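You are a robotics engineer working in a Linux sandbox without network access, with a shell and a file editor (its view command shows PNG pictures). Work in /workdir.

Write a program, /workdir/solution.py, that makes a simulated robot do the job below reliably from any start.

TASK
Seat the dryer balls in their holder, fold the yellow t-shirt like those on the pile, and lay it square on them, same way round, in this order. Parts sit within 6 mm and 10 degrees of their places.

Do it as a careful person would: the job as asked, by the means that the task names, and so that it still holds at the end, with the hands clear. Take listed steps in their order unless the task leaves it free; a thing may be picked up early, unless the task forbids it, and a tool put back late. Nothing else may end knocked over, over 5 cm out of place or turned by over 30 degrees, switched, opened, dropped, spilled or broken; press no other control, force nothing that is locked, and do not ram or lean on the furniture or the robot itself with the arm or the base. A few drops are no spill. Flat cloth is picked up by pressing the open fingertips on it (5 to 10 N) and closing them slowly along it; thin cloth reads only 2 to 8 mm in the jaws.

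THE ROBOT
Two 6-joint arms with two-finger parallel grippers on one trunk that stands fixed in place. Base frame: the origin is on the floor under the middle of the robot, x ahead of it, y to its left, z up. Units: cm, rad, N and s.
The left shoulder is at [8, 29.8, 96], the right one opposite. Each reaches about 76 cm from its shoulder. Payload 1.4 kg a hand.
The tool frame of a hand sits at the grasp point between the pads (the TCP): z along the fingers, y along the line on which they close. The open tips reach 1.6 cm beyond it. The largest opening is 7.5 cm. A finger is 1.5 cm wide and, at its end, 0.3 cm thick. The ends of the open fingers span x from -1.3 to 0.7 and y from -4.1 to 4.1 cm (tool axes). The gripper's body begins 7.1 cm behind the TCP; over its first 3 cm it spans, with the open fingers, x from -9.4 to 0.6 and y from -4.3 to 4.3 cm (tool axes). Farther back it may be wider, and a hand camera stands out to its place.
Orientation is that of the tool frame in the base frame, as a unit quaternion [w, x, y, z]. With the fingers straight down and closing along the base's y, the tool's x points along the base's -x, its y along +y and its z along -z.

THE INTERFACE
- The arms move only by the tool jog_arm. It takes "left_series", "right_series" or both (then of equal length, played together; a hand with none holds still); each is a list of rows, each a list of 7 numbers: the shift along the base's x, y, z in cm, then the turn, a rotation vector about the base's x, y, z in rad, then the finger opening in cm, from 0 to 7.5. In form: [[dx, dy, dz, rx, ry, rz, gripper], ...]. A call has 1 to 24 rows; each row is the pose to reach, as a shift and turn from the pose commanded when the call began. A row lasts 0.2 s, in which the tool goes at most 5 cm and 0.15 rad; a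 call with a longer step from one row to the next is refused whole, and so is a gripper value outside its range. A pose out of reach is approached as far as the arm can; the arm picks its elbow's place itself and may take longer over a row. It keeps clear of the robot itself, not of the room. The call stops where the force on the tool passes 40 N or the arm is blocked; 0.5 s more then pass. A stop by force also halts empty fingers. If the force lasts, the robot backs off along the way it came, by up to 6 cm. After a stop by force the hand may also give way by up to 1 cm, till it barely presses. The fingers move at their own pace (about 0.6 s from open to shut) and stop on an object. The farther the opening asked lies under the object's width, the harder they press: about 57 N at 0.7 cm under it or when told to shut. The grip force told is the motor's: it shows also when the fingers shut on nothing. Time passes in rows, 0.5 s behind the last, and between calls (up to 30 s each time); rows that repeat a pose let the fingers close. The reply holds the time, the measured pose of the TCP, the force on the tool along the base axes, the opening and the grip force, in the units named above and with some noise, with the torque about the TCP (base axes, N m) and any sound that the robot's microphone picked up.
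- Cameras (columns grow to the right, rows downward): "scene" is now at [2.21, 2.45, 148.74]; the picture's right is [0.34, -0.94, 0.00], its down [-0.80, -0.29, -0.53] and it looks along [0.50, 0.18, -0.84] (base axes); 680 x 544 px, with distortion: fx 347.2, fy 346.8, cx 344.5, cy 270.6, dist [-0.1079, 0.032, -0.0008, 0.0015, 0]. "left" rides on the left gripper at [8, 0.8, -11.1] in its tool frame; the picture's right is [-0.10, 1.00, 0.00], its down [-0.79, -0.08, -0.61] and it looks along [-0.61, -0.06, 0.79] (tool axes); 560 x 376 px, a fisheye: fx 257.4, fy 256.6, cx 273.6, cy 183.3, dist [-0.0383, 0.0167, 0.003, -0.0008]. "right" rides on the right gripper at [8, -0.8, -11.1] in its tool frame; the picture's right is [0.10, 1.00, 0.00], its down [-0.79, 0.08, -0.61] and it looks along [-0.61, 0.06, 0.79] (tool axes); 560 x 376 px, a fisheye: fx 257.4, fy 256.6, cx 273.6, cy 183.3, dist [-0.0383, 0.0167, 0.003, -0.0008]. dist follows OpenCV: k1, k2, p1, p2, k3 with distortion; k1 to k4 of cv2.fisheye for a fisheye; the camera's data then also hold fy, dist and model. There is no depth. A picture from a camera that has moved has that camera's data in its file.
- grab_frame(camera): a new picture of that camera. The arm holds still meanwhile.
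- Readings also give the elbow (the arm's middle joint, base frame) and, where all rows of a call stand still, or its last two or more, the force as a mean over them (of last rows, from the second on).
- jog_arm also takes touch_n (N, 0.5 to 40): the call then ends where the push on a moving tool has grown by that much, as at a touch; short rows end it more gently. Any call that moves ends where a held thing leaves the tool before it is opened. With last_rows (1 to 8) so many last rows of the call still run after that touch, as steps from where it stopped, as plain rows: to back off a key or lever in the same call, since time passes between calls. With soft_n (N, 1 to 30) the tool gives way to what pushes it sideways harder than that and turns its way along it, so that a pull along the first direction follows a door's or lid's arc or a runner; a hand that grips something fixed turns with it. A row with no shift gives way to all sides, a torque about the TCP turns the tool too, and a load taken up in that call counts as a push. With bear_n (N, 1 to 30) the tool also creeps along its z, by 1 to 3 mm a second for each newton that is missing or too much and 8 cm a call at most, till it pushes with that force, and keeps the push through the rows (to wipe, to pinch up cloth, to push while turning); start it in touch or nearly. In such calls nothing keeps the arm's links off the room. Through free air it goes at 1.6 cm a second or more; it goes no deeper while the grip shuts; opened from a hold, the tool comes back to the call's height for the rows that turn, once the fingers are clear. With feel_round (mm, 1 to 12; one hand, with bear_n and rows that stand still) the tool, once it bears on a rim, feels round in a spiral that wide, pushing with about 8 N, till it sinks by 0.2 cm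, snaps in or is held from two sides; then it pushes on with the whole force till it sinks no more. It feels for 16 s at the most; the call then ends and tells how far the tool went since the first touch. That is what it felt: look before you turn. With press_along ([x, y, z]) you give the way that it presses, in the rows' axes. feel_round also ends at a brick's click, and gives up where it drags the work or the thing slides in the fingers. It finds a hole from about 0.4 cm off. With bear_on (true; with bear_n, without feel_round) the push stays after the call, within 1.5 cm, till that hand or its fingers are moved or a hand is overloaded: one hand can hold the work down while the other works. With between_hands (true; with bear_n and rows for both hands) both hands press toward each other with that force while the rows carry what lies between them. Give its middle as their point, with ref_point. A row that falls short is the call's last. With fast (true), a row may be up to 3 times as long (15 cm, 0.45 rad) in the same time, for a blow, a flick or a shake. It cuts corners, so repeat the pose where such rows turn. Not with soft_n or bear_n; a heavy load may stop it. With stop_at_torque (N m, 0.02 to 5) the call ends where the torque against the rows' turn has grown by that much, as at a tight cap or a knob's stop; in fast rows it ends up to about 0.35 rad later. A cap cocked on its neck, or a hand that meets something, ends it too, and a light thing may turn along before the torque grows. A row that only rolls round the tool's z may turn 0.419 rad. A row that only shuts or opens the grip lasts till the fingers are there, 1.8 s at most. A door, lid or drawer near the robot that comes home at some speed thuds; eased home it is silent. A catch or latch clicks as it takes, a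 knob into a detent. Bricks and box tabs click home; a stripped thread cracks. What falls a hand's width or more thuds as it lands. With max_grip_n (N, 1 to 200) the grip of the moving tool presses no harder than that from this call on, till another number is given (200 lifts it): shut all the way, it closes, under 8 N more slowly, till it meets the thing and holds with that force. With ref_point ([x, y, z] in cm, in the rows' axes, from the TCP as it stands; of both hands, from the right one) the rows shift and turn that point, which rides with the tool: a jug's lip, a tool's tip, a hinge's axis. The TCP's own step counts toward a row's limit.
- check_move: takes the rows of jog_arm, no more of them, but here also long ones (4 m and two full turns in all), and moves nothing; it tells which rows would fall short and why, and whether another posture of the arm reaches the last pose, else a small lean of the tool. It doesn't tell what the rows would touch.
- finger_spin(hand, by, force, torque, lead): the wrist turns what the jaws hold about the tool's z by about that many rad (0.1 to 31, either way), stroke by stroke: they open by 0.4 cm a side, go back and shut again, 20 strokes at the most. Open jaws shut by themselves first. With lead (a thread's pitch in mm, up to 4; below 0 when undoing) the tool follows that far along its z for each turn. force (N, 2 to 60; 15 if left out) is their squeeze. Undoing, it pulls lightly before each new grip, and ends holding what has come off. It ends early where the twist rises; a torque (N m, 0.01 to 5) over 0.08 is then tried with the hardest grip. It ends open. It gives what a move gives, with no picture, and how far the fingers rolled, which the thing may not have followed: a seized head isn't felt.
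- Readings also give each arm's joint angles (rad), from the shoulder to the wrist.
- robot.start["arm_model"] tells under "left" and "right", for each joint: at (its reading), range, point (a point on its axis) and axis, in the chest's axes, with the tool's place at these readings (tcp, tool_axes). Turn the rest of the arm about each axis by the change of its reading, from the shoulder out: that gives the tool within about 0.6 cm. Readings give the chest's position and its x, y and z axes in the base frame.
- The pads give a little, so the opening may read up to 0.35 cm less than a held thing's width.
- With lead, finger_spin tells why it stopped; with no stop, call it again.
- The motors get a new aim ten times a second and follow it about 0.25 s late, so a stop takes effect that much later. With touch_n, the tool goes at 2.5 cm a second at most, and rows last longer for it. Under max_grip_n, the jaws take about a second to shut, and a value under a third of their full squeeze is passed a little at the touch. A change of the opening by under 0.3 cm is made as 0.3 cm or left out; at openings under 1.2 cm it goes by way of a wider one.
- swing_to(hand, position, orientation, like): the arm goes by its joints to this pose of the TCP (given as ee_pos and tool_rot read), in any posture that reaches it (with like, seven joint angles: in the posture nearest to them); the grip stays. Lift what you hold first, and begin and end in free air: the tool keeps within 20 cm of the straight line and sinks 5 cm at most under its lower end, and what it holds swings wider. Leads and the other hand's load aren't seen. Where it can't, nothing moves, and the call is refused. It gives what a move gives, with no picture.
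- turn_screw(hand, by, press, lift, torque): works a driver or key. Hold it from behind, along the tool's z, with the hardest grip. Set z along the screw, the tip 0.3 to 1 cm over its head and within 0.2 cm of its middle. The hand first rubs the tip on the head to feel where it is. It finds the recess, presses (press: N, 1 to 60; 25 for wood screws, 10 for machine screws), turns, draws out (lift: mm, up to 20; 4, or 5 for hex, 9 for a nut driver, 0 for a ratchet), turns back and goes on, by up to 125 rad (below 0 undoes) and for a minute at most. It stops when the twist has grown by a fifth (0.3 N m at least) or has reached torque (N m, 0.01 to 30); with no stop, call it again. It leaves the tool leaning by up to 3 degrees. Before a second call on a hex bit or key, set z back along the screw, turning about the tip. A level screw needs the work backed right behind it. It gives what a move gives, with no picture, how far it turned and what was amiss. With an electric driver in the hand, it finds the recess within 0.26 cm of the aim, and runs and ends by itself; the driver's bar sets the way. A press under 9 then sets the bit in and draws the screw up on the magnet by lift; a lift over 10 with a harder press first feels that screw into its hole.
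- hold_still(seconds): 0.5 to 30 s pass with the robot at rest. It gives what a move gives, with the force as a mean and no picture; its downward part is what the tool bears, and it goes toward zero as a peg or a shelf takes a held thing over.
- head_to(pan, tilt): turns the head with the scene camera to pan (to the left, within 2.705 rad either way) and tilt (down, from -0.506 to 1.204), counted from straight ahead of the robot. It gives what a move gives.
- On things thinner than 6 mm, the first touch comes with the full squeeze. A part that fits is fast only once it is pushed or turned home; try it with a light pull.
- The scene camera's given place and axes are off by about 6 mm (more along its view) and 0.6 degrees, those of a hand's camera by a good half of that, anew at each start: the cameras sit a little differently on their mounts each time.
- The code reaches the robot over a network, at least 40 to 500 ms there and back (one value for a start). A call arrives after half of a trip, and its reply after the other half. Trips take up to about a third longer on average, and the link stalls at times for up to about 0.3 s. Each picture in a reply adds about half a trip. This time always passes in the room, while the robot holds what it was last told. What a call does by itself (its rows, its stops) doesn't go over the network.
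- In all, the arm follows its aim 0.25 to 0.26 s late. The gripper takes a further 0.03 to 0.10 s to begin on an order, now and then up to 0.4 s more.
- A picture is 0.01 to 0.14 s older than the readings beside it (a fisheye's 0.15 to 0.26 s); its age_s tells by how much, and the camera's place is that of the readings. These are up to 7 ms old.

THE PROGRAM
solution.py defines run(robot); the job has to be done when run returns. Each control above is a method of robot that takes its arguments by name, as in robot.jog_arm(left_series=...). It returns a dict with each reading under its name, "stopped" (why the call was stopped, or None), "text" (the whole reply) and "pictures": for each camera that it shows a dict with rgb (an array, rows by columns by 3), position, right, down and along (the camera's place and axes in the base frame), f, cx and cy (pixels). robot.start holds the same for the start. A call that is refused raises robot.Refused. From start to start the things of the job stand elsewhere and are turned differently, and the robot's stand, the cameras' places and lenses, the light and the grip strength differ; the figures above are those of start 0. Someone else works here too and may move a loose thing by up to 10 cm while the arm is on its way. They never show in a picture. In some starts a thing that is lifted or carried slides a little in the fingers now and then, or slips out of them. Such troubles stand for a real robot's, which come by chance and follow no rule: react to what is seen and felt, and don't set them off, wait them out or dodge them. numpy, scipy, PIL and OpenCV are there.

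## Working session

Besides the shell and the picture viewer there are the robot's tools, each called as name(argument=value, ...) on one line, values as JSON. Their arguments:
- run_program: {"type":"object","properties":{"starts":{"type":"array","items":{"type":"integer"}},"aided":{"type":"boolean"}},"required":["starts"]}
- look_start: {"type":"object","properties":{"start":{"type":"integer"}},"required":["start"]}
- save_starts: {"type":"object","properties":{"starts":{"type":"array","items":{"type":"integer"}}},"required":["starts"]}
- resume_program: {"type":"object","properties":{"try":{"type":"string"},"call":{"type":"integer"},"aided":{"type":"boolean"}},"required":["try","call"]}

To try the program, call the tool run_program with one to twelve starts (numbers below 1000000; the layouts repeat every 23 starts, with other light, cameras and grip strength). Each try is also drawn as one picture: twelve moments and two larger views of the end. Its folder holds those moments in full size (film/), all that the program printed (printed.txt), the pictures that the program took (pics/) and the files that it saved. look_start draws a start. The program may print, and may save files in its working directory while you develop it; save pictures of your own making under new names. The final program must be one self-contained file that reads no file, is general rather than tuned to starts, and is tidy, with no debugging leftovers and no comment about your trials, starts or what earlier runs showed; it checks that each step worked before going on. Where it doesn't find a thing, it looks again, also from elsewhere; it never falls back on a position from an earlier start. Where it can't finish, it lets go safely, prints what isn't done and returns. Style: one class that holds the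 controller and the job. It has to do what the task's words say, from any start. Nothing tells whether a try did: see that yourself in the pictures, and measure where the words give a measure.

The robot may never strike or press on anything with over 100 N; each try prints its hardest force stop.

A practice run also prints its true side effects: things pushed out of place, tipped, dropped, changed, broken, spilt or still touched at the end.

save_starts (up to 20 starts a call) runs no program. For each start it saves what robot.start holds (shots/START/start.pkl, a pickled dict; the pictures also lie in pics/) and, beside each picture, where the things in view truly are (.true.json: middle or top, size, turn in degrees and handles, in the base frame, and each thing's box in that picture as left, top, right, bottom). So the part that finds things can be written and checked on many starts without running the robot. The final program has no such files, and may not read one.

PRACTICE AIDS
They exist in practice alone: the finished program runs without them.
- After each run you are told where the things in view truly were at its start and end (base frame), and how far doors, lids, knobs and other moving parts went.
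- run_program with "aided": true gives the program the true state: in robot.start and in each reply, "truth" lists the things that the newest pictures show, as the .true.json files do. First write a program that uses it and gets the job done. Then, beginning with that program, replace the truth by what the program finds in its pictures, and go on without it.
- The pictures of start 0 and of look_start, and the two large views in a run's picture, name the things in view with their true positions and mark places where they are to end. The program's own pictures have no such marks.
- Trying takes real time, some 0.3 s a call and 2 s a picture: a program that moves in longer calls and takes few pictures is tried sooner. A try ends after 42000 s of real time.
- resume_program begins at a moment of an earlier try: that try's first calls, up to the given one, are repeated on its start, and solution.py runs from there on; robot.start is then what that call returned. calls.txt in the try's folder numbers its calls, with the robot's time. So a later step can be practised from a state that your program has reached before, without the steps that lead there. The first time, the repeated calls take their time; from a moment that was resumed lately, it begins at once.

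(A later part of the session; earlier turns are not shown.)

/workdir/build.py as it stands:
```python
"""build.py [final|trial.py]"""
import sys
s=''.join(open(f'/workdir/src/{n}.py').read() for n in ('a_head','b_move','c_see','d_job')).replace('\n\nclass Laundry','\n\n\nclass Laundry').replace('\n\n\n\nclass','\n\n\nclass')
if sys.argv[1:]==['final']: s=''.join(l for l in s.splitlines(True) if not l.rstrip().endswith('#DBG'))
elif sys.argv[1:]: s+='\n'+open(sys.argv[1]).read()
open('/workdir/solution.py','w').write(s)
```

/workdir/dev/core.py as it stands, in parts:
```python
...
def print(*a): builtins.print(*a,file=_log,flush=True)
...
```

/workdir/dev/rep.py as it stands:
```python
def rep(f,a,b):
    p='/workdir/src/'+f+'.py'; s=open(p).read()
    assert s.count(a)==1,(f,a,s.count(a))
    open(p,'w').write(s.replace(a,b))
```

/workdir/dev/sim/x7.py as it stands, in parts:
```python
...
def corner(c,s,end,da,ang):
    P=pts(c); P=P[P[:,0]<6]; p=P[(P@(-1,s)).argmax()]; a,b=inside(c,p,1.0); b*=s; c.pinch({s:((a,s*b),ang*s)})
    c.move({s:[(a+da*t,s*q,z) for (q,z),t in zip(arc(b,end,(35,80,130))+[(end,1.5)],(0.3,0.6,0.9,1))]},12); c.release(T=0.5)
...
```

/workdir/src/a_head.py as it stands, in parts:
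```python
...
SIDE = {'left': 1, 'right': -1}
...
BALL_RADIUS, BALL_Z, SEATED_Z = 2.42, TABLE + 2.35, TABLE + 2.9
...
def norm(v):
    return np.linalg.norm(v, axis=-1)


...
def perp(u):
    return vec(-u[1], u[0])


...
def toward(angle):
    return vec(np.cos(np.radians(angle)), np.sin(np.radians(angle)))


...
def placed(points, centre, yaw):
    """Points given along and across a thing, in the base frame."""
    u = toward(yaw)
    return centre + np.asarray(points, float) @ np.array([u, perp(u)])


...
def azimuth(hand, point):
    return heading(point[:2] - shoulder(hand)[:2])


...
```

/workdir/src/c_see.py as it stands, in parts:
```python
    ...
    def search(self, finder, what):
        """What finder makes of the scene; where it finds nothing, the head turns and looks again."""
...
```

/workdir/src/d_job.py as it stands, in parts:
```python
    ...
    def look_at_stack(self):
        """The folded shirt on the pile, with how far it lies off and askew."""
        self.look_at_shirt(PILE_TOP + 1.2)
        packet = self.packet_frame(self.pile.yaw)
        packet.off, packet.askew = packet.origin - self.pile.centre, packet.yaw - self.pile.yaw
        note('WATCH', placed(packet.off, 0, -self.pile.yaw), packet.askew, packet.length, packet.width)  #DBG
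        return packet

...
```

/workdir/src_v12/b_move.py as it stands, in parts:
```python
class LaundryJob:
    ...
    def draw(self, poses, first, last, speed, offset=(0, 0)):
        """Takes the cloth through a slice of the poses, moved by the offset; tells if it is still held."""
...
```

```bash
cd /workdir; python3 - <<'E'
import sys,glob,re,os
import numpy as np
for d in sorted(glob.glob('/workdir/runs/04[5-9]*')+glob.glob('/workdir/runs/050*')):
    if not os.path.exists(d+'/log.txt'): continue
    log=open(d+'/log.txt').read(); out=[]
    for l in log.splitlines():
        if l.startswith('LAY'):
            out.append('H' if re.search(r'\] \(np.float64\(1[23]|\] \(1[23]',l) else 'S' if re.search(r'\] \[ *1',l) else 'k')
        if l.startswith('STROKE'): out.append('%s%s'%(l.split()[1][0],re.search(r'extent (\S+)',l)[1]))
        if l.startswith('SIDE') and l.split()[1]!=l.split()[2]: out.append('[%s %.1f]'%(l.split()[1][0],float(l.split()[4])))
        if l.startswith('FAILED'): out.append('FAIL')
    s=' '.join(out)
    if s.count('H')!=1 or re.search(r' 1[0-7]\.\d\]| [lr]1',s) or s.count('S')!=1: print(os.path.basename(d).replace('start',''),'L%-2d'%(int(d.split('start')[1])%23),s)
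E
```

```text
045_415 L1  k k k k k k k k k S k FAIL
045_416 L2  k S H l18.64 [l 20.1] [r 17.8]
045_417 L3  k S H l17.3 [l 20.4] [r 20.8]
045_420 L6  k S H l17.29 r19.3 r18.14 [l 21.6] r19.12 [r 9.8] [r 9.8] FAIL
045_421 L7  k S H r15.44 l17.55 l16.41 [r 20.4] [r 7.8] [l 18.0]
045_424 L10 k S H r17.23 [r 20.3] [l 18.4]
045_425 L11 k S H S l16.47 [l 15.7] [r 21.2] [r 5.4] FAIL
045_427 L13 k S H r18.49 r18.88 [l 22.1] r18.94 r17.89 [r 3.1] [r 3.1] [r 3.1] FAIL
045_428 L14 k S k [r 17.8] [l 21.1]
045_431 L17 k S H r17.68 r17.73 l18.84 [r 18.1] [l 21.4]
045_435 L21 k S H r19.14 [l 20.4] [r 16.9]
046_437 L0  H S k l17.3 [r 20.7] [l 18.2]
046_438 L1  k S H r17.67 [l 17.5] [r 18.5]
046_442 L5  k S H l17.79 [l 21.9] [r 20.5]
046_445 L8  k S H l18.27 [l 19.8] [r 18.5]
046_446 L9  k S k [l 18.9] [r 18.6]
046_449 L12 H S H [l 17.8] [r 18.6]
047_460 L0  H S k l18.78 [r 18.1] [l 21.3]
047_462 L2  k S H l18.3 [l 21.4] [r 20.8]
047_463 L3  k S H l17.82 [l 21.6] [r 20.2]
047_466 L6  k S H l17.2 [l 21.3] [r 20.6]
047_467 L7  k S H l18.34 r16.19 H l18.54 H [r 17.1] [l 20.5]
047_468 L8  k S k l18.22 r17.64 r16.21 [l 22.1] [r 14.1]
047_470 L10 k S H l16.85 [r 20.4] [l 21.4]
047_474 L14 k S H l17.75 [r 19.3] [l 20.5]
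047_477 L17 k S H l17.97 r18.81 [r 18.1] [l 21.5]
047_481 L21 k S H l18.66 [l 20.6] [r 20.8]
048_484 L1  k S H S [l 17.6] [l 11.8] [r 19.9]
048_494 L11 FAIL
048_495 L12 H S H [l 19.6] [r 19.2]
048_496 L13 k S H l18.36 [l 20.2] [r 21.2]
048_498 L15 k S H r18.45 [l 21.4] [r 18.2]
048_501 L18 k S H l17.79 [l 21.2] [r 20.1] FAIL
048_502 L19 k S H l17.4 [r 20.4] [l 21.5]
048_503 L20 k S H l17.89 [r 18.3] [l 21.2]
048_505 L22 k S H l17.44 [l 21.5] [r 21.0]
049_506 L0  H S H r16.2 [r 20.6] [l 20.8]
049_508 L2  k S H l18.71 [l 20.8] [r 20.3]
049_509 L3  k S H l18.41 [l 21.6] [r 17.9]
049_510 L4  k S H [l 17.7] [r 21.5]
049_512 L6  k S H l16.32 [l 20.1] [r 18.9]
049_513 L7  k S H l17.66 H l17.88 r18.56 H S H r18.8 H r18.19 [r 16.2] [l 20.8]
049_515 L9  H S H l18.21 r17.85 [l 17.9] [r 20.5]
049_517 L11 k S k l16.85 [l 21.6] [r 17.4]
049_520 L14 k S H [r 17.9] [l 17.3] FAIL
049_523 L17 k S H l18.38 r17.3 [r 21.4] [l 21.1]
049_527 L21 k S k l18.09 r18.38 [l 21.7] [r 21.6]
050_507 L1  k S H l18.25 r17.38 [l 21.8] [r 16.9] FAIL
050_511 L5  k S H l18.69 [l 22.1] [r 20.5]
050_514 L8  k S H [l 17.4] [r 21.2]
050_518 L12 H S k [l 17.6] [r 18.4]
050_519 L13 k S H l17.74 [l 20.3] [r 19.7]
050_521 L15 k S H r18.52 [l 21.6] [r 20.6]
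050_522 L16 k S k l17.31 r17.14 [l 21.8] [r 15.0] FAIL
050_524 L18 k S H l17.69 [l 21.4] [r 20.7]
050_525 L19 k S H l18.77 [r 21.4] [l 21.2] FAIL
050_526 L20 k S H l17.15 [r 20.7] [l 20.9]
050_528 L22 k S H l17.16 [l 21.9] [r 19.9]
050_543 L14 H S H l17.25 r18.9 [r 21.7] [l 20.5]
```

```bash
cd /workdir; cat dev/slv.py | head -30; for r in 047 048 049 050; do python3 dev/slv.py $r; done | sort -k4,4n | cut -c1-170 | head -60
```

```text
import sys,glob,re,os
import numpy as np
for d in [d for r in sys.argv[1:] for d in sorted(glob.glob(f'/workdir/runs/{r}*'))]:
    L=open(d+'/log.txt').read().splitlines(); cur=None; out=[]
    for i,l in enumerate(L):
        m=re.match(r'SIDE (\w+) (\w+) (\S+) (\S+) (\S+) r (\S+)',l)
        if m and m[1]!=m[2]:
            cur=dict(side=m[1],a=float(m[3]),b=float(m[4]),end=float(m[5]),r=float(m[6]),more=[],seen=[],hand=m[2],line=0)
        if cur and 'fold edge' in l:
            e=np.array(re.search(r'\[(.*?)\]',l)[1].split(),float); cur['seen'].append(int((e[-5:]>4).sum())); cur['dr']=float(re.search(r'dragged (\S+)',l)[1])
        if cur and l.startswith('  more'):
            v=re.findall(r"'%s': (?:np.float64\()?([-\d.e]+)"%cur['hand'],l)
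            if len(v)==2:
                allv=[float(x) for x in re.findall(r"': (?:np.float64\()?([-\d.e]+)",l.split('} {')[0])]
                cur['more'].append(float(v[0]) if max(allv)>=0.8 else 0); cur['line']=float(v[1])
        if cur and l.startswith('  edges'):
            e=np.array(re.search(r'\[(.*?)\]',l)[1].split(),float)
            fin=cur['end']-sum(cur['more'])
            out.append(f"{cur['side'][0]} b{cur['b']:.1f} ln{cur['line']:.1f} end{cur['end']:.1f}>{fin:.1f} K{fin+cur['b']-2*e[11:15].max():.1f} seen{cur['seen']} e{e[11:15].max():.1f}"); cur=None
    ax=[l for l in L if l.startswith('  axis')]
    k=[i for i,l in enumerate(L) if l.startswith('HALF')]
    if k:
        ax=[l for l in L[:k[0]] if l.startswith('  axis')][-1]
        t=eval(ax[ax.index('[('):])
        print(os.path.basename(d)[:3],os.path.basename(d)[9:],' | '.join(out),'||',t[0][1:],t[4][1:],t[5][1:])
047 460 r b18.1 ln7.8 end3.7>3.7 K4.6 seen[4] e8.6 | l b21.3 ln8.4 end0.5>0.5 K5.8 seen[5, 5] e8.0 || (8.1, 8.4) (7.0, 7.1) (7.0, 7.4)
047 462 l b21.4 ln7.8 end0.4>0.4 K5.6 seen[5, 5] e8.1 | r b20.8 ln8.4 end1.0>1.0 K4.4 seen[5] e8.7 || (8.0, 8.2) (7.4, 7.5) (6.5, 7.0)
047 463 l b21.6 ln7.8 end0.2>0.2 K3.6 seen[5] e9.1 | r b20.2 ln8.8 end1.6>0.2 K3.2 seen[5, 5] e8.6 || (7.8, 7.9) (6.6, 8.3) (6.9, 8.3)
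047 464 l b20.6 ln7.8 end1.2>-1.3 K2.7 seen[5, 5] e8.3 | r b21.0 ln7.5 end0.8>-0.9 K4.9 seen[5, 5] e7.6 || (7.8, 8.0) (7.6, 7.1) (7.9, 7.0)
047 466 l b21.3 ln7.8 end0.5>0.5 K2.4 seen[5, 5] e9.7 | r b20.6 ln7.4 end1.2>0.2 K3.4 seen[5, 5] e8.7 || (7.9, 8.1) (8.0, 7.9) (8.3, 7.7)
047 467 r b17.1 ln7.8 end4.8>4.8 K2.8 seen[4] e9.5 | l b20.5 ln7.2 end1.3>1.3 K4.0 seen[5] e8.9 || (7.1, 7.6) (7.1, 8.5) (7.7, 8.4)
047 468 l b22.1 ln7.8 end-0.3>-2.2 K3.0 seen[5, 5] e8.5 | r b14.1 ln7.1 end7.7>3.7 K1.8 seen[2, 3] e8.0 || (7.0, 6.2) (10.1, 6.9) (10.6, 5.8)
047 469 l b19.6 ln7.8 end2.2>2.2 K3.8 seen[5] e9.0 | r b19.6 ln7.3 end2.2>2.2 K8.2 seen[5] e6.8 || (7.4, 7.4) (7.6, 8.2) (8.6, 8.7)
047 470 r b20.4 ln7.8 end1.4>0.0 K3.9 seen[5, 5] e8.3 | l b21.4 ln7.5 end0.4>0.4 K4.2 seen[5] e8.8 || (7.4, 7.4) (6.7, 7.6) (6.6, 7.7)
047 474 r b19.3 ln7.8 end2.5>1.4 K3.4 seen[5, 5] e8.7 | l b20.5 ln7.7 end1.3>1.3 K6.6 seen[5, 5] e7.6 || (8.2, 8.3) (7.3, 7.2) (7.5, 7.4)
047 477 r b18.1 ln7.8 end3.7>3.7 K6.0 seen[2] e7.9 | l b21.5 ln8.2 end0.3>0.3 K6.6 seen[5] e7.6 || (7.9, 8.1) (6.7, 7.5) (6.6, 7.8)
047 481 l b20.6 ln7.8 end1.2>1.2 K5.0 seen[5] e8.4 | r b20.8 ln8.5 end1.0>1.0 K7.8 seen[5] e7.0 || (7.1, 7.6) (6.7, 7.5) (7.0, 7.3)
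048 484 l b17.6 ln0.0 end6.8>6.8 K-3.0 seen[4] e13.7 | l b11.8 ln8.7 end5.8>5.8 K-0.9 seen[3] e9.2 | r b19.9 ln7.7 end2.5>2.5 K5.0 seen[5] e8.7 || (8.4, 8.0) (9.3, 7.5) (
048 488 l b19.7 ln8.7 end4.7>4.7 K5.0 seen[5] e9.7 | r b20.4 ln9.1 end4.8>3.6 K3.0 seen[5, 5] e10.5 || (7.7, 7.8) (8.4, 7.6) (9.0, 7.7)
048 491 l b20.2 ln8.7 end4.2>4.1 K5.9 seen[5, 5] e9.2 | r b20.4 ln8.5 end3.6>3.6 K3.9 seen[5, 5] e10.0 || (8.2, 8.0) (8.2, 8.5) (8.7, 8.2)
048 495 l b19.6 ln8.7 end4.8>2.6 K3.0 seen[5, 5] e9.6 | r b19.2 ln8.2 end4.2>4.2 K5.8 seen[4] e8.8 || (7.7, 7.5) (7.9, 8.3) (8.3, 7.9)
048 496 l b20.2 ln8.7 end4.2>3.6 K4.2 seen[5, 5] e9.8 | r b21.2 ln9.5 end4.8>1.8 K2.6 seen[5, 5] e10.2 || (7.5, 7.7) (8.7, 8.0) (8.8, 8.0)
048 498 l b21.4 ln8.7 end3.0>-0.0 K1.7 seen[5, 5] e9.8 | r b18.2 ln9.7 end8.2>8.2 K4.8 seen[1, 1] e10.8 || (7.6, 8.0) (7.0, 11.6) (7.2, 10.6)
048 499 l b20.8 ln8.7 end3.6>0.1 K3.1 seen[4, 5] e8.9 | r b20.3 ln9.8 end6.3>3.2 K2.9 seen[3, 4] e10.3 || (8.5, 8.5) (8.8, 8.5) (9.4, 8.7)
048 501 l b21.2 ln8.7 end3.2>3.2 K6.8 seen[5] e8.8 | r b20.1 ln9.9 end6.7>6.7 K5.0 seen[4] e10.9 || (7.7, 7.5) (7.6, 9.0) (7.8, 9.0)
048 502 r b20.4 ln8.7 end4.0>2.0 K1.4 seen[5, 5] e10.5 | l b21.5 ln9.8 end5.1>5.1 K6.6 seen[5] e10.0 || (7.8, 7.6) (7.5, 7.8) (7.4, 8.0)
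048 503 r b18.3 ln8.7 end6.1>6.1 K4.8 seen[3] e9.8 | l b21.2 ln8.5 end2.8>2.8 K4.3 seen[5] e9.9 || (8.4, 8.2) (7.5, 8.8) (7.8, 9.0)
048 505 l b21.5 ln8.7 end2.9>2.9 K4.6 seen[5, 5] e9.9 | r b21.0 ln9.5 end5.1>4.1 K3.9 seen[5, 5] e10.6 || (8.2, 8.3) (8.1, 7.9) (8.0, 8.0)
049 506 r b20.6 ln8.7 end3.8>3.8 K4.0 seen[5] e10.2 | l b20.8 ln8.4 end3.0>3.0 K5.3 seen[5, 5] e9.3 || (7.9, 6.8) (7.2, 9.0) (7.4, 9.4)
049 508 l b20.8 ln8.7 end3.6>3.6 K5.4 seen[5] e9.5 | r b20.3 ln8.3 end3.4>3.3 K4.6 seen[5, 5] e9.5 || (8.4, 8.0) (8.6, 7.8) (9.0, 7.8)
049 509 l b21.6 ln8.7 end2.8>2.8 K3.8 seen[5] e10.3 | r b17.9 ln9.2 end5.2>5.2 K7.3 seen[4] e7.9 || (7.3, 7.0) (7.5, 6.7) (7.8, 6.8)
049 510 l b17.7 ln8.7 end4.7>3.9 K1.3 seen[5, 5] e10.2 | r b21.5 ln8.4 end2.4>-0.1 K8.1 seen[5, 5] e6.6 || (8.6, 8.1) (8.8, 7.4) (9.1, 7.4)
049 512 l b20.1 ln8.7 end4.3>4.3 K5.8 seen[5] e9.3 | r b18.9 ln9.4 end5.4>5.4 K2.6 seen[4, 4] e10.9 || (8.1, 8.2) (7.2, 9.2) (7.5, 9.6)
049 513 r b16.2 ln8.7 end4.7>4.7 K5.5 seen[3] e7.7 | l b20.8 ln9.9 end5.9>5.9 K4.1 seen[4] e11.3 || (7.4, 7.1) (9.7, 6.3) (10.3, 7.1)
049 515 l b17.9 ln8.7 end4.7>4.7 K0.0 seen[5] e11.3 | r b20.5 ln7.5 end1.5>1.5 K7.8 seen[5, 5] e7.1 || (8.1, 8.4) (9.7, 6.5) (10.8, 6.2)
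049 516 r b20.2 ln8.7 end4.2>2.8 K1.8 seen[5, 5] e10.6 | l b21.1 ln7.6 end1.1>1.1 K6.5 seen[5, 5] e7.9 || (8.2, 8.4) (6.3, 9.9) (6.0, 10.4)
049 517 l b21.6 ln8.7 end2.8>2.8 K4.6 seen[5] e9.9 | r b17.4 ln8.8 end4.8>4.8 K3.4 seen[3] e9.4 || (7.6, 7.8) (7.9, 8.8) (8.0, 9.2)
049 520 r b17.9 ln0.0 end4.7>4.7 K9.2 seen[1] e6.7 | l b17.3 ln9.9 end5.9>3.5 K-0.8 seen[4, 5] e10.8 || (6.8, 7.6) (9.5, 8.7) (10.3, 9.7)
049 523 r b21.4 ln8.7 end3.0>3.0 K5.2 seen[5] e9.6 | l b21.1 ln9.2 end4.3>3.1 K3.0 seen[5, 5] e10.6 || (8.4, 8.3) (8.7, 8.0) (9.1, 7.8)
049 527 l b21.7 ln8.7 end2.7>2.2 K4.5 seen[5, 5] e9.7 | r b21.6 ln9.7 end4.9>4.9 K3.7 seen[5] e11.4 || (8.0, 8.3) (7.4, 8.9) (7.9, 9.1)
050 507 l b21.8 ln8.7 end2.6>2.6 K4.8 seen[5, 5] e9.8 | r b16.9 ln8.7 end4.7>4.7 K5.9 seen[3] e7.8 || (7.9, 7.7) (8.9, 5.5) (8.9, 5.8)
050 511 l b22.1 ln8.7 end2.3>2.3 K6.2 seen[5] e9.1 | r b20.5 ln9.8 end5.8>4.8 K2.6 seen[5, 5] e11.3 || (7.6, 8.1) (6.4, 10.1) (6.4, 10.3)
050 514 l b17.4 ln8.7 end4.7>3.3 K2.7 seen[5, 5] e9.0 | r b21.2 ln8.7 end3.3>3.3 K5.7 seen[5] e9.4 || (7.9, 8.4) (8.2, 7.7) (8.3, 7.3)
050 518 l b17.6 ln8.7 end4.7>1.9 K-0.2 seen[5, 5] e9.9 | r b18.4 ln8.4 end4.5>3.9 K4.0 seen[4, 4] e9.1 || (7.5, 7.7) (8.3, 8.4) (8.9, 8.1)
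050 519 l b20.3 ln8.7 end4.1>4.1 K6.6 seen[5, 5] e8.9 | r b19.7 ln9.5 end5.5>2.9 K3.2 seen[4, 4] e9.7 || (7.9, 8.2) (8.3, 8.4) (8.5, 8.6)
050 521 l b21.6 ln8.7 end2.8>2.8 K4.2 seen[5] e10.1 | r b20.6 ln9.2 end4.8>4.8 K5.0 seen[4, 4] e10.2 || (7.8, 8.4) (7.3, 9.1) (7.7, 9.3)
050 522 l b21.8 ln8.7 end2.6>0.8 K3.7 seen[5, 5] e9.4 | r b15.0 ln9.4 end5.3>5.3 K0.9 seen[4] e9.7 || (8.4, 9.4) (7.8, 9.0) (7.9, 6.3)
050 524 l b21.4 ln8.7 end3.0>3.0 K4.6 seen[5] e9.9 | r b20.7 ln8.6 end3.6>-0.3 K1.8 seen[5, 5] e9.3 || (7.6, 7.7) (8.2, 9.4) (8.6, 9.6)
050 525 r b21.4 ln8.7 end3.0>1.9 K4.9 seen[5, 5] e9.2 | l b21.2 ln9.4 end4.6>3.8 K4.0 seen[4, 5] e10.5 || (8.1, 8.3) (8.5, 7.5) (9.0, 7.3)
050 526 r b20.7 ln8.7 end3.7>3.7 K3.6 seen[5] e10.4 | l b20.9 ln8.8 end3.8>3.8 K4.9 seen[5] e9.9 || (8.1, 8.1) (7.2, 8.8) (7.6, 9.0)
050 528 l b21.9 ln8.7 end2.5>2.5 K3.4 seen[5] e10.5 | r b19.9 ln8.4 end3.9>-1.8 K0.2 seen[5, 5] e9.0 || (8.0, 8.1) (7.6, 8.8) (8.3, 8.4)
050 543 r b21.7 ln8.7 end2.7>2.7 K4.4 seen[5] e10.0 | l b20.5 ln9.8 end5.8>5.8 K4.9 seen[4] e10.7 || (7.4, 8.0) (8.9, 7.0) (9.7, 7.1)
```

```bash
cd /workdir; rm -rf src_v13; cp -r src src_v13; cat > /tmp/ed.py <<'E'
import sys
sys.path.insert(0,'/workdir/dev')
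from rep import rep
rep('d_job','''    @staticmethod
    def correction(packet, back):
        """The move of a corner that draws the shirt on along its diagonal and turns it square."""
        return np.clip(15 * np.radians(packet.askew), -3, 3) * perp(back) - np.clip(packet.off @ back, -1, 4.5) * back

    def square_on_pile(self, poses, back):
        """Looks how the held shirt lies on the pile, and lifts, draws and lays its corner till it is square."""
        moved = np.zeros(2)
        for _ in range(3):
            packet = self.look_at_stack()
            if packet.off @ back < 0.7 and abs(packet.askew) < 3.5:
                break
            moved += self.correction(packet, back)
            if not self.draw(poses, -3, None, 2, moved):
                return False
        return True

    def gain_of_pull(self, packet, side):
        """How much nearer to its place the shirt's outline would come by a pull at that corner."""
        back = toward(self.pile.yaw - 45 * SIDE[side])
        rest = packet.off - np.clip(packet.off @ back, 0, 4.5) * back + 0.11 * packet.askew * perp(back)
        return norm(packet.off) + 0.25 * abs(packet.askew) - norm(rest)
''','''    @staticmethod
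    def correction(packet, side, back):
        """How far to draw a corner out along its diagonal, and to swing it round the shirt.

        A swing turns and shifts the shirt at once; it weighs the two, unless the other corner can undo the shift.
        """
        shifted = min(SIDE[side] * packet.off @ perp(back), 0.5)
        return np.clip(packet.off @ back, -1, 6), np.clip(0.175 * packet.askew - 0.65 * SIDE[side] * shifted, -3, 3)

    def square_on_pile(self, poses, back):
        """Looks how the held shirt lies on the pile, and lifts, draws and lays its corner till it is square."""
        moved = np.zeros(2)
        for _ in range(3):
            pull, swing = self.correction(self.look_at_stack(), 'right', back)
            if pull < 0.9 and abs(swing) < 0.75:
                break
            moved += swing * perp(back) - (pull - 0.4) * back
            if not self.draw(poses, -3, None, 2, moved):
                return False
        return True

    def gain_of_pull(self, packet, side):
        """How much nearer to their places the shirt's corners would come by a pull at that one."""
        back = toward(self.pile.yaw - 45 * SIDE[side])
        pull, swing = self.correction(packet, side, back)
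        off, askew = packet.off - max(pull, 0) * back + 0.45 * swing * perp(back), packet.askew - 3.8 * swing
        return np.hypot(norm(packet.off), 0.22 * packet.askew) - np.hypot(norm(off), 0.22 * askew)
''')
rep('d_job','''        goal, facing = spot + self.correction(packet, back), azimuth('right', spot)
''','''        pull, swing = self.correction(packet, side, back)
        goal, facing = spot + swing * perp(back) - pull * back, azimuth('right', spot)
''')
rep('d_job',"self.gain_of_pull(packet, side) < 1.35","self.gain_of_pull(packet, side) < 0.9")
rep('d_job',"placed((1.7, 0.3), pile.centre, pile.yaw)","placed((2.5, 0.1), pile.centre, pile.yaw)")
rep('d_job',"BALL_Z + 0.1)\n            rot = self.grip_rot","BALL_Z + 0.5)\n            rot = self.grip_rot")
rep('d_job',"15 * SIDE[hand], BALL_Z + 0.1)","15 * SIDE[hand], BALL_Z + 0.5)")
E
python3 /tmp/ed.py; cat > /tmp/mc.py <<'E'
import numpy as np
rng=np.random.default_rng(0); N=rng.normal
def run(new,aim,thr,ka=0.175,kp=0.65):
    w=N(-0.6,1.6); th=N(0,5)-2.7*(w+0.6); v=aim[1]+w+0.075*th; u=aim[0]+N(0.1,1.15)-0.35*(w+0.6)
    meas=lambda:(u+N(0,.12),v+N(0,.12),th+N(0,2.2))
    for _ in range(3):
        a,b,t=meas()
        if new:
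            sw=np.clip(ka*t+kp*min(b,.5),-3,3); p=np.clip(a,-1,6)
            if p<.9 and abs(sw)<.75: break
            du=-(p-.4)
        else:
            if a<.7 and abs(t)<3.5: break
            sw=np.clip(.262*t,-3,3); du=-np.clip(a,-1,4.5)
        dv=-sw; u+=(.8*du if du<0 else .3*du)-.27+N(0,.2); v+=.33*dv-.08+N(0,.18); th+=4.4*dv-.6*du+N(0,1.8)
    u-=.2; n=0
    for _ in range(3):
        a,b,t=meas(); G=[]
        for S,al,ot in((1,b,a),(-1,a,b)):
            if new:
                p=np.clip(al,-1,6); sw=np.clip(ka*t-kp*S*min(ot,.5),-3,3)
                g=np.sqrt(a*a+b*b+(.22*t)**2)-np.sqrt((al-max(p,0))**2+(ot+S*.45*sw)**2+(.22*(t-3.8*sw))**2)
            else:
                p=np.clip(al,-1,4.5); sw=np.clip(.262*t,-3,3); g=np.hypot(a,b)+.25*abs(t)-np.hypot(al-max(p,0),ot+S*.11*t)
            G.append((g,S,p,sw))
        g,S,p,sw=max(G)
        if g<thr: break
        n+=1; dal=-p-.5; dal=min(dal,0); do=S*sw
        A=.74*dal+N(0,.35); O=.56*do+.09*dal+N(0,.35); th+=-3.24*sw-.34*S*dal+N(0,2)
        if S==1: v+=A; u+=O
        else: u+=A; v+=O
    return (abs(u)+abs(v))/2**.5, abs(th), n
for args in [(0,(1.4,1),1.35),(1,(1.4,1),.9),(1,(1.85,1.7),1.2),(1,(1.85,1.7),.9),(1,(1.85,1.7),.7),(1,(1.85,2.2),.9),(1,(1.85,1.7),.9,.2,.5),(1,(1.85,1.7),.9,.15,.8)]:
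    R=np.array([run(*args) for _ in range(6000)]); e=R[:,0]+.1*R[:,1]
    print(args,'off %.2f >1.5 %.3f  >2 %.3f | th %.1f >8 %.3f | e>2 %.3f | pulls'%(R[:,0].mean(),(R[:,0]>1.5).mean(),(R[:,0]>2).mean(),R[:,1].mean(),(R[:,1]>8).mean(),(e>2).mean()),np.bincount(R[:,2].astype(int))/6000)
E
python3 /tmp/mc.py
```

```text
(0, (1.4, 1), 1.35) off 0.92 >1.5 0.155  >2 0.067 | th 1.8 >8 0.000 | e>2 0.098 | pulls [0.59883333 0.303      0.07733333 0.02083333]
(1, (1.4, 1), 0.9) off 0.76 >1.5 0.087  >2 0.027 | th 2.8 >8 0.038 | e>2 0.090 | pulls [0.64966667 0.30666667 0.03616667 0.0075    ]
(1, (1.85, 1.7), 1.2) off 0.72 >1.5 0.050  >2 0.012 | th 2.5 >8 0.024 | e>2 0.049 | pulls [0.61883333 0.3565     0.02316667 0.0015    ]
(1, (1.85, 1.7), 0.9) off 0.67 >1.5 0.044  >2 0.010 | th 2.4 >8 0.015 | e>2 0.041 | pulls [0.5135     0.40783333 0.0685     0.01016667]
(1, (1.85, 1.7), 0.7) off 0.65 >1.5 0.044  >2 0.012 | th 2.2 >8 0.013 | e>2 0.041 | pulls [0.4145     0.43266667 0.11716667 0.03566667]
(1, (1.85, 2.2), 0.9) off 0.67 >1.5 0.040  >2 0.008 | th 2.2 >8 0.011 | e>2 0.030 | pulls [0.3995     0.493      0.09233333 0.01516667]
(1, (1.85, 1.7), 0.9, 0.2, 0.5) off 0.69 >1.5 0.054  >2 0.015 | th 2.2 >8 0.009 | e>2 0.041 | pulls [0.50866667 0.39416667 0.08116667 0.016     ]
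(1, (1.85, 1.7), 0.9, 0.15, 0.8) off 0.66 >1.5 0.040  >2 0.010 | th 2.7 >8 0.036 | e>2 0.049 | pulls [0.51433333 0.42566667 0.05216667 0.00783333]
```

```bash
cd /workdir; python3 build.py; cat dev/mockall.sh; time bash dev/mockall.sh 2>&1 | tail -20 | cut -c1-200
```

```text
cd /workdir; python3 build.py; (python3 dev/mock2.py 0 1 2 3 4 5 6 7 8 9 10 11 > /tmp/m1 2>&1 &  python3 dev/mock2.py 12 13 14 15 16 17 18 19 20 21 22 > /tmp/m2 2>&1; wait); cat /tmp/m1 /tmp/m2 | sed 's/np.float64//g; s/array//g; s/  */ /g' | cut -c1-150 | grep -v -E '^Done|cpu' | tr '\n' ';' | sed 's/==/\n/g'
 3;
 4;
 5;
 6;
 7;
 8;
 9;
 10;
 11;
 12; fold_sideleft stance [(-2, 43, 53), (43, 36, 36)] gap 6.6 cost 116.9;
 13;
 14; drag_onto_pile stance [(-1, 20, 20)] gap 99 cost 16.0;
 15;
 16;
 17;
 18;
 19;
 20;
 21;
 22;
real	1m29.736s
user	2m49.096s
sys	0m2.659s
```

run_program(starts=[529,530,531,533,536,541,544,545,547,548,550,566])

```text
start 529: the program ran to its end; ended at 59 s after 32 calls; force stops 0; side effects: none; picture: runs/051_start529/film.png
truly, at the start (base frame, cm): ball holder middle [43.7, 38.6, 75.0], turned -175.0 degrees; dryer ball middle [56.1, 23.4, 76.3], turned 77.0 degrees; dryer ball middle [56.7, 31.7, 76.3], turned 122.0 degrees; dryer ball middle [39.9, -7.6, 76.3], turned 85.0 degrees; yellow t-shirt middle [54.4, -0.3, 76.4], its own corners (two of the hem, then the upper outer ends) [[53.0, 2.1, 74.2], [49.4, 7.1, 74.3], [51.6, 7.7, 74.4], [59.3, -5.5, 74.1]], the middle of its top edge [56.6, 11.5, 74.2], 26% lying open; folded red t-shirt middle [59.0, -22.0, 77.0], turned -113.0 degrees; folded teal t-shirt middle [58.9, -22.9, 75.0], turned -116.0 degrees
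truly, at the end (base frame, cm): ball holder middle [43.7, 38.6, 75.0], turned -175.0 degrees; dryer ball middle [43.4, 44.9, 76.9], turned 159.0 degrees; dryer ball middle [62.5, 34.7, 76.3], turned 121.0 degrees; dryer ball middle [43.8, 38.3, 76.9], turned -167.0 degrees; yellow t-shirt middle [54.4, -0.3, 76.4], its own corners (two of the hem, then the upper outer ends) [[53.0, 2.1, 74.2], [49.4, 7.1, 74.3], [51.6, 7.7, 74.4], [59.3, -5.5, 74.1]], the middle of its top edge [56.6, 11.5, 74.2], 26% lying open
Not done: seat the dryer balls, fold the t-shirt, lay it on the pile; a ball or its place is out of reach.

start 530: the program ran to its end; ended at 421 s after 194 calls; force stops 0; side effects: none; picture: runs/051_start530/film.png
truly, at the start (base frame, cm): ball holder middle [52.7, 18.2, 75.0], turned -144.0 degrees; dryer ball middle [51.1, -11.4, 76.3], turned -2.0 degrees; dryer ball middle [35.4, -5.5, 76.3], turned -89.0 degrees; dryer ball middle [41.3, -13.4, 76.3], turned -111.0 degrees; yellow t-shirt middle [52.0, -30.7, 76.4], its own corners (two of the hem, then the upper outer ends) [[49.7, -29.1, 74.2], [44.4, -26.0, 74.3], [46.2, -24.6, 74.4], [58.6, -33.5, 74.1]], the middle of its top edge [49.2, -19.0, 74.2], 26% lying open
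truly, at the end (base frame, cm): ball holder middle [52.7, 18.2, 75.0], turned -144.0 degrees; dryer ball middle [49.4, 23.5, 76.9], turned 51.0 degrees; dryer ball middle [56.9, 13.2, 77.1], turned -61.0 degrees; dryer ball middle [53.1, 18.2, 77.0], turned -60.0 degrees; yellow t-shirt middle [50.1, -68.1, 79.2], its own corners (two of the hem, then the upper outer ends) [[53.5, -61.3, 78.9], [57.6, -68.1, 78.9], [52.9, -71.3, 78.8], [54.7, -62.4, 79.0]], the middle of its top edge [58.7, -62.3, 78.1], 33% lying open
Done.

start 531: the program ran to its end; ended at 417 s after 220 calls; force stops 0; side effects: none; picture: runs/051_start531/film.png
truly, at the start (base frame, cm): ball holder middle [49.6, 23.3, 75.0], turned -36.0 degrees; dryer ball middle [50.0, -5.3, 76.3], turned 62.0 degrees; dryer ball middle [37.8, 4.1, 76.3], turned 170.0 degrees; dryer ball middle [41.6, -15.1, 76.3], turned 166.0 degrees; yellow t-shirt middle [57.6, -24.0, 76.4], its own corners (two of the hem, then the upper outer ends) [[56.2, -21.6, 74.2], [52.6, -16.6, 74.3], [54.8, -16.0, 74.4], [62.5, -29.3, 74.1]], the middle of its top edge [60.0, -12.3, 74.2], 26% lying open
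truly, at the end (base frame, cm): ball holder middle [49.6, 23.3, 75.0], turned -36.0 degrees; dryer ball middle [49.9, 23.4, 76.9], turned 142.0 degrees; dryer ball middle [53.6, 28.7, 76.9], turned -130.0 degrees; dryer ball middle [46.2, 18.3, 76.9], turned -110.0 degrees; yellow t-shirt middle [62.2, -55.3, 79.7], its own corners (two of the hem, then the upper outer ends) [[66.7, -51.0, 79.0], [68.2, -61.4, 80.2], [60.4, -54.9, 78.6], [63.2, -55.0, 78.6]], the middle of its top edge [70.5, -56.6, 79.2], 27% lying open
Done.

start 533: the program ran to its end; ended at 359 s after 169 calls; force stops 0; side effects: none; picture: runs/051_start533/film.png
truly, at the start (base frame, cm): ball holder middle [47.6, 15.2, 75.0], turned 102.0 degrees; dryer ball middle [42.4, 30.0, 76.3], turned -83.0 degrees; dryer ball middle [28.1, -3.8, 76.3], turned 72.0 degrees; dryer ball middle [45.6, -28.6, 76.3], turned 142.0 degrees; yellow t-shirt middle [42.8, -9.7, 76.4], its own corners (two of the hem, then the upper outer ends) [[41.2, -7.5, 74.2], [37.0, -2.9, 74.3], [39.2, -2.0, 74.4], [48.3, -14.3, 74.1]], the middle of its top edge [43.8, 2.3, 74.2], 26% lying open
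truly, at the end (base frame, cm): ball holder middle [47.6, 15.2, 75.0], turned 102.0 degrees; dryer ball middle [53.7, 16.2, 77.0], turned -98.0 degrees; dryer ball middle [47.5, 14.9, 76.9], turned 105.0 degrees; dryer ball middle [41.7, 13.6, 77.0], turned -134.0 degrees; yellow t-shirt middle [49.2, -56.6, 79.2], its own corners (two of the hem, then the upper outer ends) [[51.2, -42.2, 78.4], [60.0, -54.7, 79.2], [48.4, -56.8, 78.6], [51.3, -58.8, 80.5]], the middle of its top edge [55.5, -52.5, 78.6], 32% lying open
Done.

start 536: the program ran to its end; ended at 404 s after 190 calls; force stops 0; side effects: none; picture: runs/051_start536/film.png
truly, at the start (base frame, cm): ball holder middle [38.6, 32.9, 75.0], turned -94.0 degrees; dryer ball middle [36.4, 8.0, 76.3], turned 66.0 degrees; dryer ball middle [26.4, -9.2, 76.3], turned 34.0 degrees; dryer ball middle [39.4, -36.5, 76.3], turned 66.0 degrees; yellow t-shirt middle [44.9, -20.0, 76.4], its own corners (two of the hem, then the upper outer ends) [[43.3, -17.8, 74.2], [39.2, -13.1, 74.3], [41.4, -12.4, 74.4], [50.3, -24.8, 74.1]], the middle of its top edge [46.1, -8.1, 74.2], 27% lying open
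truly, at the end (base frame, cm): ball holder middle [38.6, 32.9, 75.0], turned -94.0 degrees; dryer ball middle [45.2, 32.4, 76.9], turned 105.0 degrees; dryer ball middle [39.0, 32.7, 76.9], turned 100.0 degrees; dryer ball middle [32.6, 33.2, 77.0], turned -171.0 degrees; yellow t-shirt middle [43.3, -52.6, 79.4], its own corners (two of the hem, then the upper outer ends) [[49.3, -49.3, 78.8], [50.8, -55.3, 79.0], [42.8, -52.9, 78.6], [47.2, -47.0, 79.0]], the middle of its top edge [53.1, -52.4, 78.2], 29% lying open; folded red t-shirt middle [44.1, -52.0, 77.0], turned -86.0 degrees; folded teal t-shirt middle [44.8, -52.6, 75.0], turned -89.0 degrees
Done.

start 541: the program ran to its end; ended at 427 s after 219 calls; force stops 0; side effects: none; picture: runs/051_start541/film.png
truly, at the start (base frame, cm): ball holder middle [46.5, 8.5, 75.0], turned 100.0 degrees; dryer ball middle [33.1, -1.9, 76.3], turned 41.0 degrees; dryer ball middle [40.5, 19.6, 76.3], turned -43.0 degrees; dryer ball middle [35.0, -15.9, 76.3], turned 32.0 degrees; yellow t-shirt middle [48.1, -9.4, 76.4], its own corners (two of the hem, then the upper outer ends) [[46.3, -7.2, 74.2], [42.2, -2.7, 74.3], [44.2, -1.8, 74.4], [53.7, -13.9, 74.1]], the middle of its top edge [48.8, 2.6, 74.2], 26% lying open; folded red t-shirt middle [45.4, -40.3, 77.0], turned -66.0 degrees
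truly, at the end (base frame, cm): ball holder middle [46.5, 8.5, 75.0], turned 100.0 degrees; dryer ball middle [46.8, 8.4, 76.9], turned 62.0 degrees; dryer ball middle [52.5, 9.8, 77.0], turned -54.0 degrees; dryer ball middle [40.3, 7.5, 76.9], turned 94.0 degrees; yellow t-shirt middle [45.2, -41.3, 79.4], its own corners (two of the hem, then the upper outer ends) [[52.8, -35.2, 79.4], [54.1, -41.9, 79.4], [47.8, -47.8, 79.2], [40.8, -36.3, 79.0]], the middle of its top edge [53.1, -37.3, 78.8], 26% lying open; folded red t-shirt middle [45.4, -40.3, 77.0], turned -66.0 degrees; folded teal t-shirt middle [46.1, -40.3, 75.0], turned -69.0 degrees
Done.

start 544: the program ran to its end; ended at 349 s after 174 calls; force stops 0; side effects: none; picture: runs/051_start544/film.png
truly, at the start (base frame, cm): ball holder middle [58.8, 23.4, 75.0], turned -92.0 degrees; dryer ball middle [37.5, -12.7, 76.3], turned -100.0 degrees; dryer ball middle [39.5, 27.3, 76.3], turned 62.0 degrees; dryer ball middle [42.8, -35.6, 76.3], turned 58.0 degrees; yellow t-shirt middle [56.5, -11.6, 76.4], its own corners (two of the hem, then the upper outer ends) [[54.1, -10.1, 74.2], [48.7, -7.1, 74.3], [50.4, -5.6, 74.4], [63.2, -14.2, 74.1]], the middle of its top edge [53.4, 0.0, 74.2], 26% lying open
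truly, at the end (base frame, cm): ball holder middle [58.8, 22.9, 75.0], turned -91.0 degrees; dryer ball middle [59.0, 23.1, 76.9], turned -53.0 degrees; dryer ball middle [64.7, 22.8, 77.0], turned 78.0 degrees; dryer ball middle [52.0, 23.1, 77.0], turned 129.0 degrees; yellow t-shirt middle [61.0, -53.5, 79.4], its own corners (two of the hem, then the upper outer ends) [[67.3, -48.4, 79.0], [68.3, -52.6, 79.3], [63.5, -57.1, 79.0], [64.3, -49.1, 79.0]], the middle of its top edge [69.5, -50.9, 78.8], 28% lying open
Done.

start 545: the program ran to its end; ended at 336 s after 169 calls; force stops 0; side effects: none; picture: runs/051_start545/film.png
truly, at the start (base frame, cm): ball holder middle [49.9, 32.3, 75.0], turned 148.0 degrees; dryer ball middle [36.7, 14.5, 76.3], turned 28.0 degrees; dryer ball middle [55.5, 12.7, 76.3], turned 153.0 degrees; dryer ball middle [40.9, -21.6, 76.3], turned 107.0 degrees; yellow t-shirt middle [42.9, -7.6, 76.4], its own corners (two of the hem, then the upper outer ends) [[41.5, -5.2, 74.2], [37.8, -0.2, 74.3], [40.0, 0.4, 74.4], [47.9, -12.8, 74.1]], the middle of its top edge [45.1, 4.2, 74.2], 26% lying open
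truly, at the end (base frame, cm): ball holder middle [49.9, 32.3, 75.0], turned 148.0 degrees; dryer ball middle [52.9, 37.4, 77.1], turned 80.0 degrees; dryer ball middle [49.9, 32.6, 76.9], turned -165.0 degrees; dryer ball middle [46.1, 26.7, 77.0], turned -156.0 degrees; yellow t-shirt middle [47.1, -49.9, 79.5], its own corners (two of the hem, then the upper outer ends) [[56.1, -50.0, 78.9], [51.6, -54.9, 78.8], [49.7, -53.9, 79.7], [47.8, -51.6, 78.8]], the middle of its top edge [54.9, -54.8, 79.0], 28% lying open; folded red t-shirt middle [47.6, -49.8, 77.0], turned -115.0 degrees; folded teal t-shirt middle [47.5, -50.7, 75.0], turned -118.0 degrees
Done.

start 547: the program ran to its end; ended at 296 s after 145 calls; force stops 0; side effects: none; picture: runs/051_start547/film.png
truly, at the start (base frame, cm): ball holder middle [50.2, 24.3, 75.0], turned -41.0 degrees; dryer ball middle [32.4, 28.7, 76.3], turned -172.0 degrees; dryer ball middle [29.2, 15.5, 76.3], turned 5.0 degrees; dryer ball middle [34.8, -17.5, 76.3], turned 44.0 degrees; yellow t-shirt middle [47.8, -5.2, 76.4], its own corners (two of the hem, then the upper outer ends) [[46.2, -3.0, 74.2], [42.1, 1.7, 74.3], [44.3, 2.5, 74.4], [53.2, -10.0, 74.1]], the middle of its top edge [49.0, 6.7, 74.2], 27% lying open
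truly, at the end (base frame, cm): ball holder middle [50.2, 24.3, 75.0], turned -41.0 degrees; dryer ball middle [54.8, 29.0, 77.0], turned -156.0 degrees; dryer ball middle [49.8, 24.5, 77.1], turned 51.0 degrees; dryer ball middle [46.3, 19.8, 77.1], turned 118.0 degrees; yellow t-shirt middle [50.2, -38.6, 79.5], its own corners (two of the hem, then the upper outer ends) [[58.6, -35.0, 79.4], [58.1, -41.9, 79.2], [50.9, -38.3, 78.5], [52.3, -39.5, 79.7]], the middle of its top edge [57.5, -35.8, 78.9], 27% lying open
Done.

start 548: the program ran to its end; ended at 344 s after 168 calls; force stops 0; side effects: none; picture: runs/051_start548/film.png
truly, at the start (base frame, cm): ball holder middle [53.1, 37.9, 75.0], turned -44.0 degrees; dryer ball middle [56.9, 14.8, 76.3], turned -16.0 degrees; dryer ball middle [46.4, 11.8, 76.3], turned 180.0 degrees; dryer ball middle [41.2, -18.0, 76.3], turned 148.0 degrees; yellow t-shirt middle [53.9, -6.5, 76.4], its own corners (two of the hem, then the upper outer ends) [[52.3, -4.2, 74.2], [48.3, 0.5, 74.3], [50.5, 1.2, 74.4], [59.2, -11.4, 74.1]], the middle of its top edge [55.3, 5.4, 74.2], 26% lying open
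truly, at the end (base frame, cm): ball holder middle [53.1, 37.9, 75.0], turned -44.0 degrees; dryer ball middle [52.7, 37.6, 76.9], turned 12.0 degrees; dryer ball middle [58.0, 42.5, 77.0], turned -144.0 degrees; dryer ball middle [48.7, 33.2, 76.9], turned -137.0 degrees; yellow t-shirt middle [55.3, -38.2, 79.3], its own corners (two of the hem, then the upper outer ends) [[63.5, -34.1, 78.9], [65.0, -40.0, 80.1], [57.4, -45.3, 80.0], [59.3, -38.5, 78.6]], the middle of its top edge [64.1, -36.4, 78.7], 30% lying open; folded red t-shirt middle [55.3, -37.8, 77.0], turned -75.0 degrees
Done.

start 550: the program ran to its end; ended at 437 s after 199 calls; force stops 0; side effects: none; picture: runs/051_start550/film.png
truly, at the start (base frame, cm): ball holder middle [56.8, 26.1, 75.0], turned 6.0 degrees; dryer ball middle [47.6, 3.5, 76.3], turned 20.0 degrees; dryer ball middle [53.1, -6.4, 76.3], turned 97.0 degrees; dryer ball middle [41.2, -32.4, 76.3], turned -66.0 degrees; yellow t-shirt middle [57.5, -27.0, 76.4], its own corners (two of the hem, then the upper outer ends) [[56.7, -24.4, 74.2], [54.5, -18.6, 74.3], [56.8, -18.6, 74.4], [61.0, -33.3, 74.1]], the middle of its top edge [62.7, -16.2, 74.2], 26% lying open
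truly, at the end (base frame, cm): ball holder middle [56.8, 26.1, 75.0], turned 6.0 degrees; dryer ball middle [57.3, 19.9, 77.0], turned 14.0 degrees; dryer ball middle [56.7, 26.1, 77.0], turned 98.0 degrees; dryer ball middle [56.0, 32.8, 77.0], turned -20.0 degrees; yellow t-shirt middle [53.7, -53.7, 79.3], its own corners (two of the hem, then the upper outer ends) [[61.3, -51.8, 79.2], [59.4, -55.8, 78.8], [59.6, -59.3, 79.2], [58.8, -53.5, 78.6]], the middle of its top edge [63.1, -53.5, 78.3], 29% lying open
Done.

start 566: the program ran to its end; ended at 342 s after 168 calls; force stops 0; side effects: none; picture: runs/051_start566/film.png
truly, at the start (base frame, cm): ball holder middle [55.8, 51.6, 75.0], turned -50.0 degrees; dryer ball middle [46.0, 35.5, 76.3], turned -163.0 degrees; dryer ball middle [54.8, 30.3, 76.3], turned 37.0 degrees; dryer ball middle [38.5, -1.4, 76.3], turned 133.0 degrees; yellow t-shirt middle [54.0, 3.4, 76.4], its own corners (two of the hem, then the upper outer ends) [[51.8, 5.2, 74.2], [46.7, 8.6, 74.3], [48.5, 9.9, 74.4], [60.5, 0.3, 74.1]], the middle of its top edge [51.9, 15.2, 74.2], 26% lying open; folded red t-shirt middle [47.1, -32.6, 77.0], turned -74.0 degrees
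truly, at the end (base frame, cm): ball holder middle [55.9, 51.6, 75.0], turned -50.0 degrees; dryer ball middle [60.4, 55.8, 77.0], turned -63.0 degrees; dryer ball middle [50.5, 47.4, 77.0], turned 61.0 degrees; dryer ball middle [55.6, 51.6, 77.0], turned -150.0 degrees; yellow t-shirt middle [45.2, -33.2, 79.5], its own corners (two of the hem, then the upper outer ends) [[52.4, -29.3, 78.9], [53.0, -33.2, 79.2], [45.1, -35.7, 79.0], [43.9, -29.8, 78.9]], the middle of its top edge [53.9, -30.5, 79.1], 25% lying open; folded red t-shirt middle [47.0, -32.6, 77.0], turned -74.0 degrees; folded teal t-shirt middle [47.8, -32.7, 75.0], turned -77.0 degrees
Done.
```

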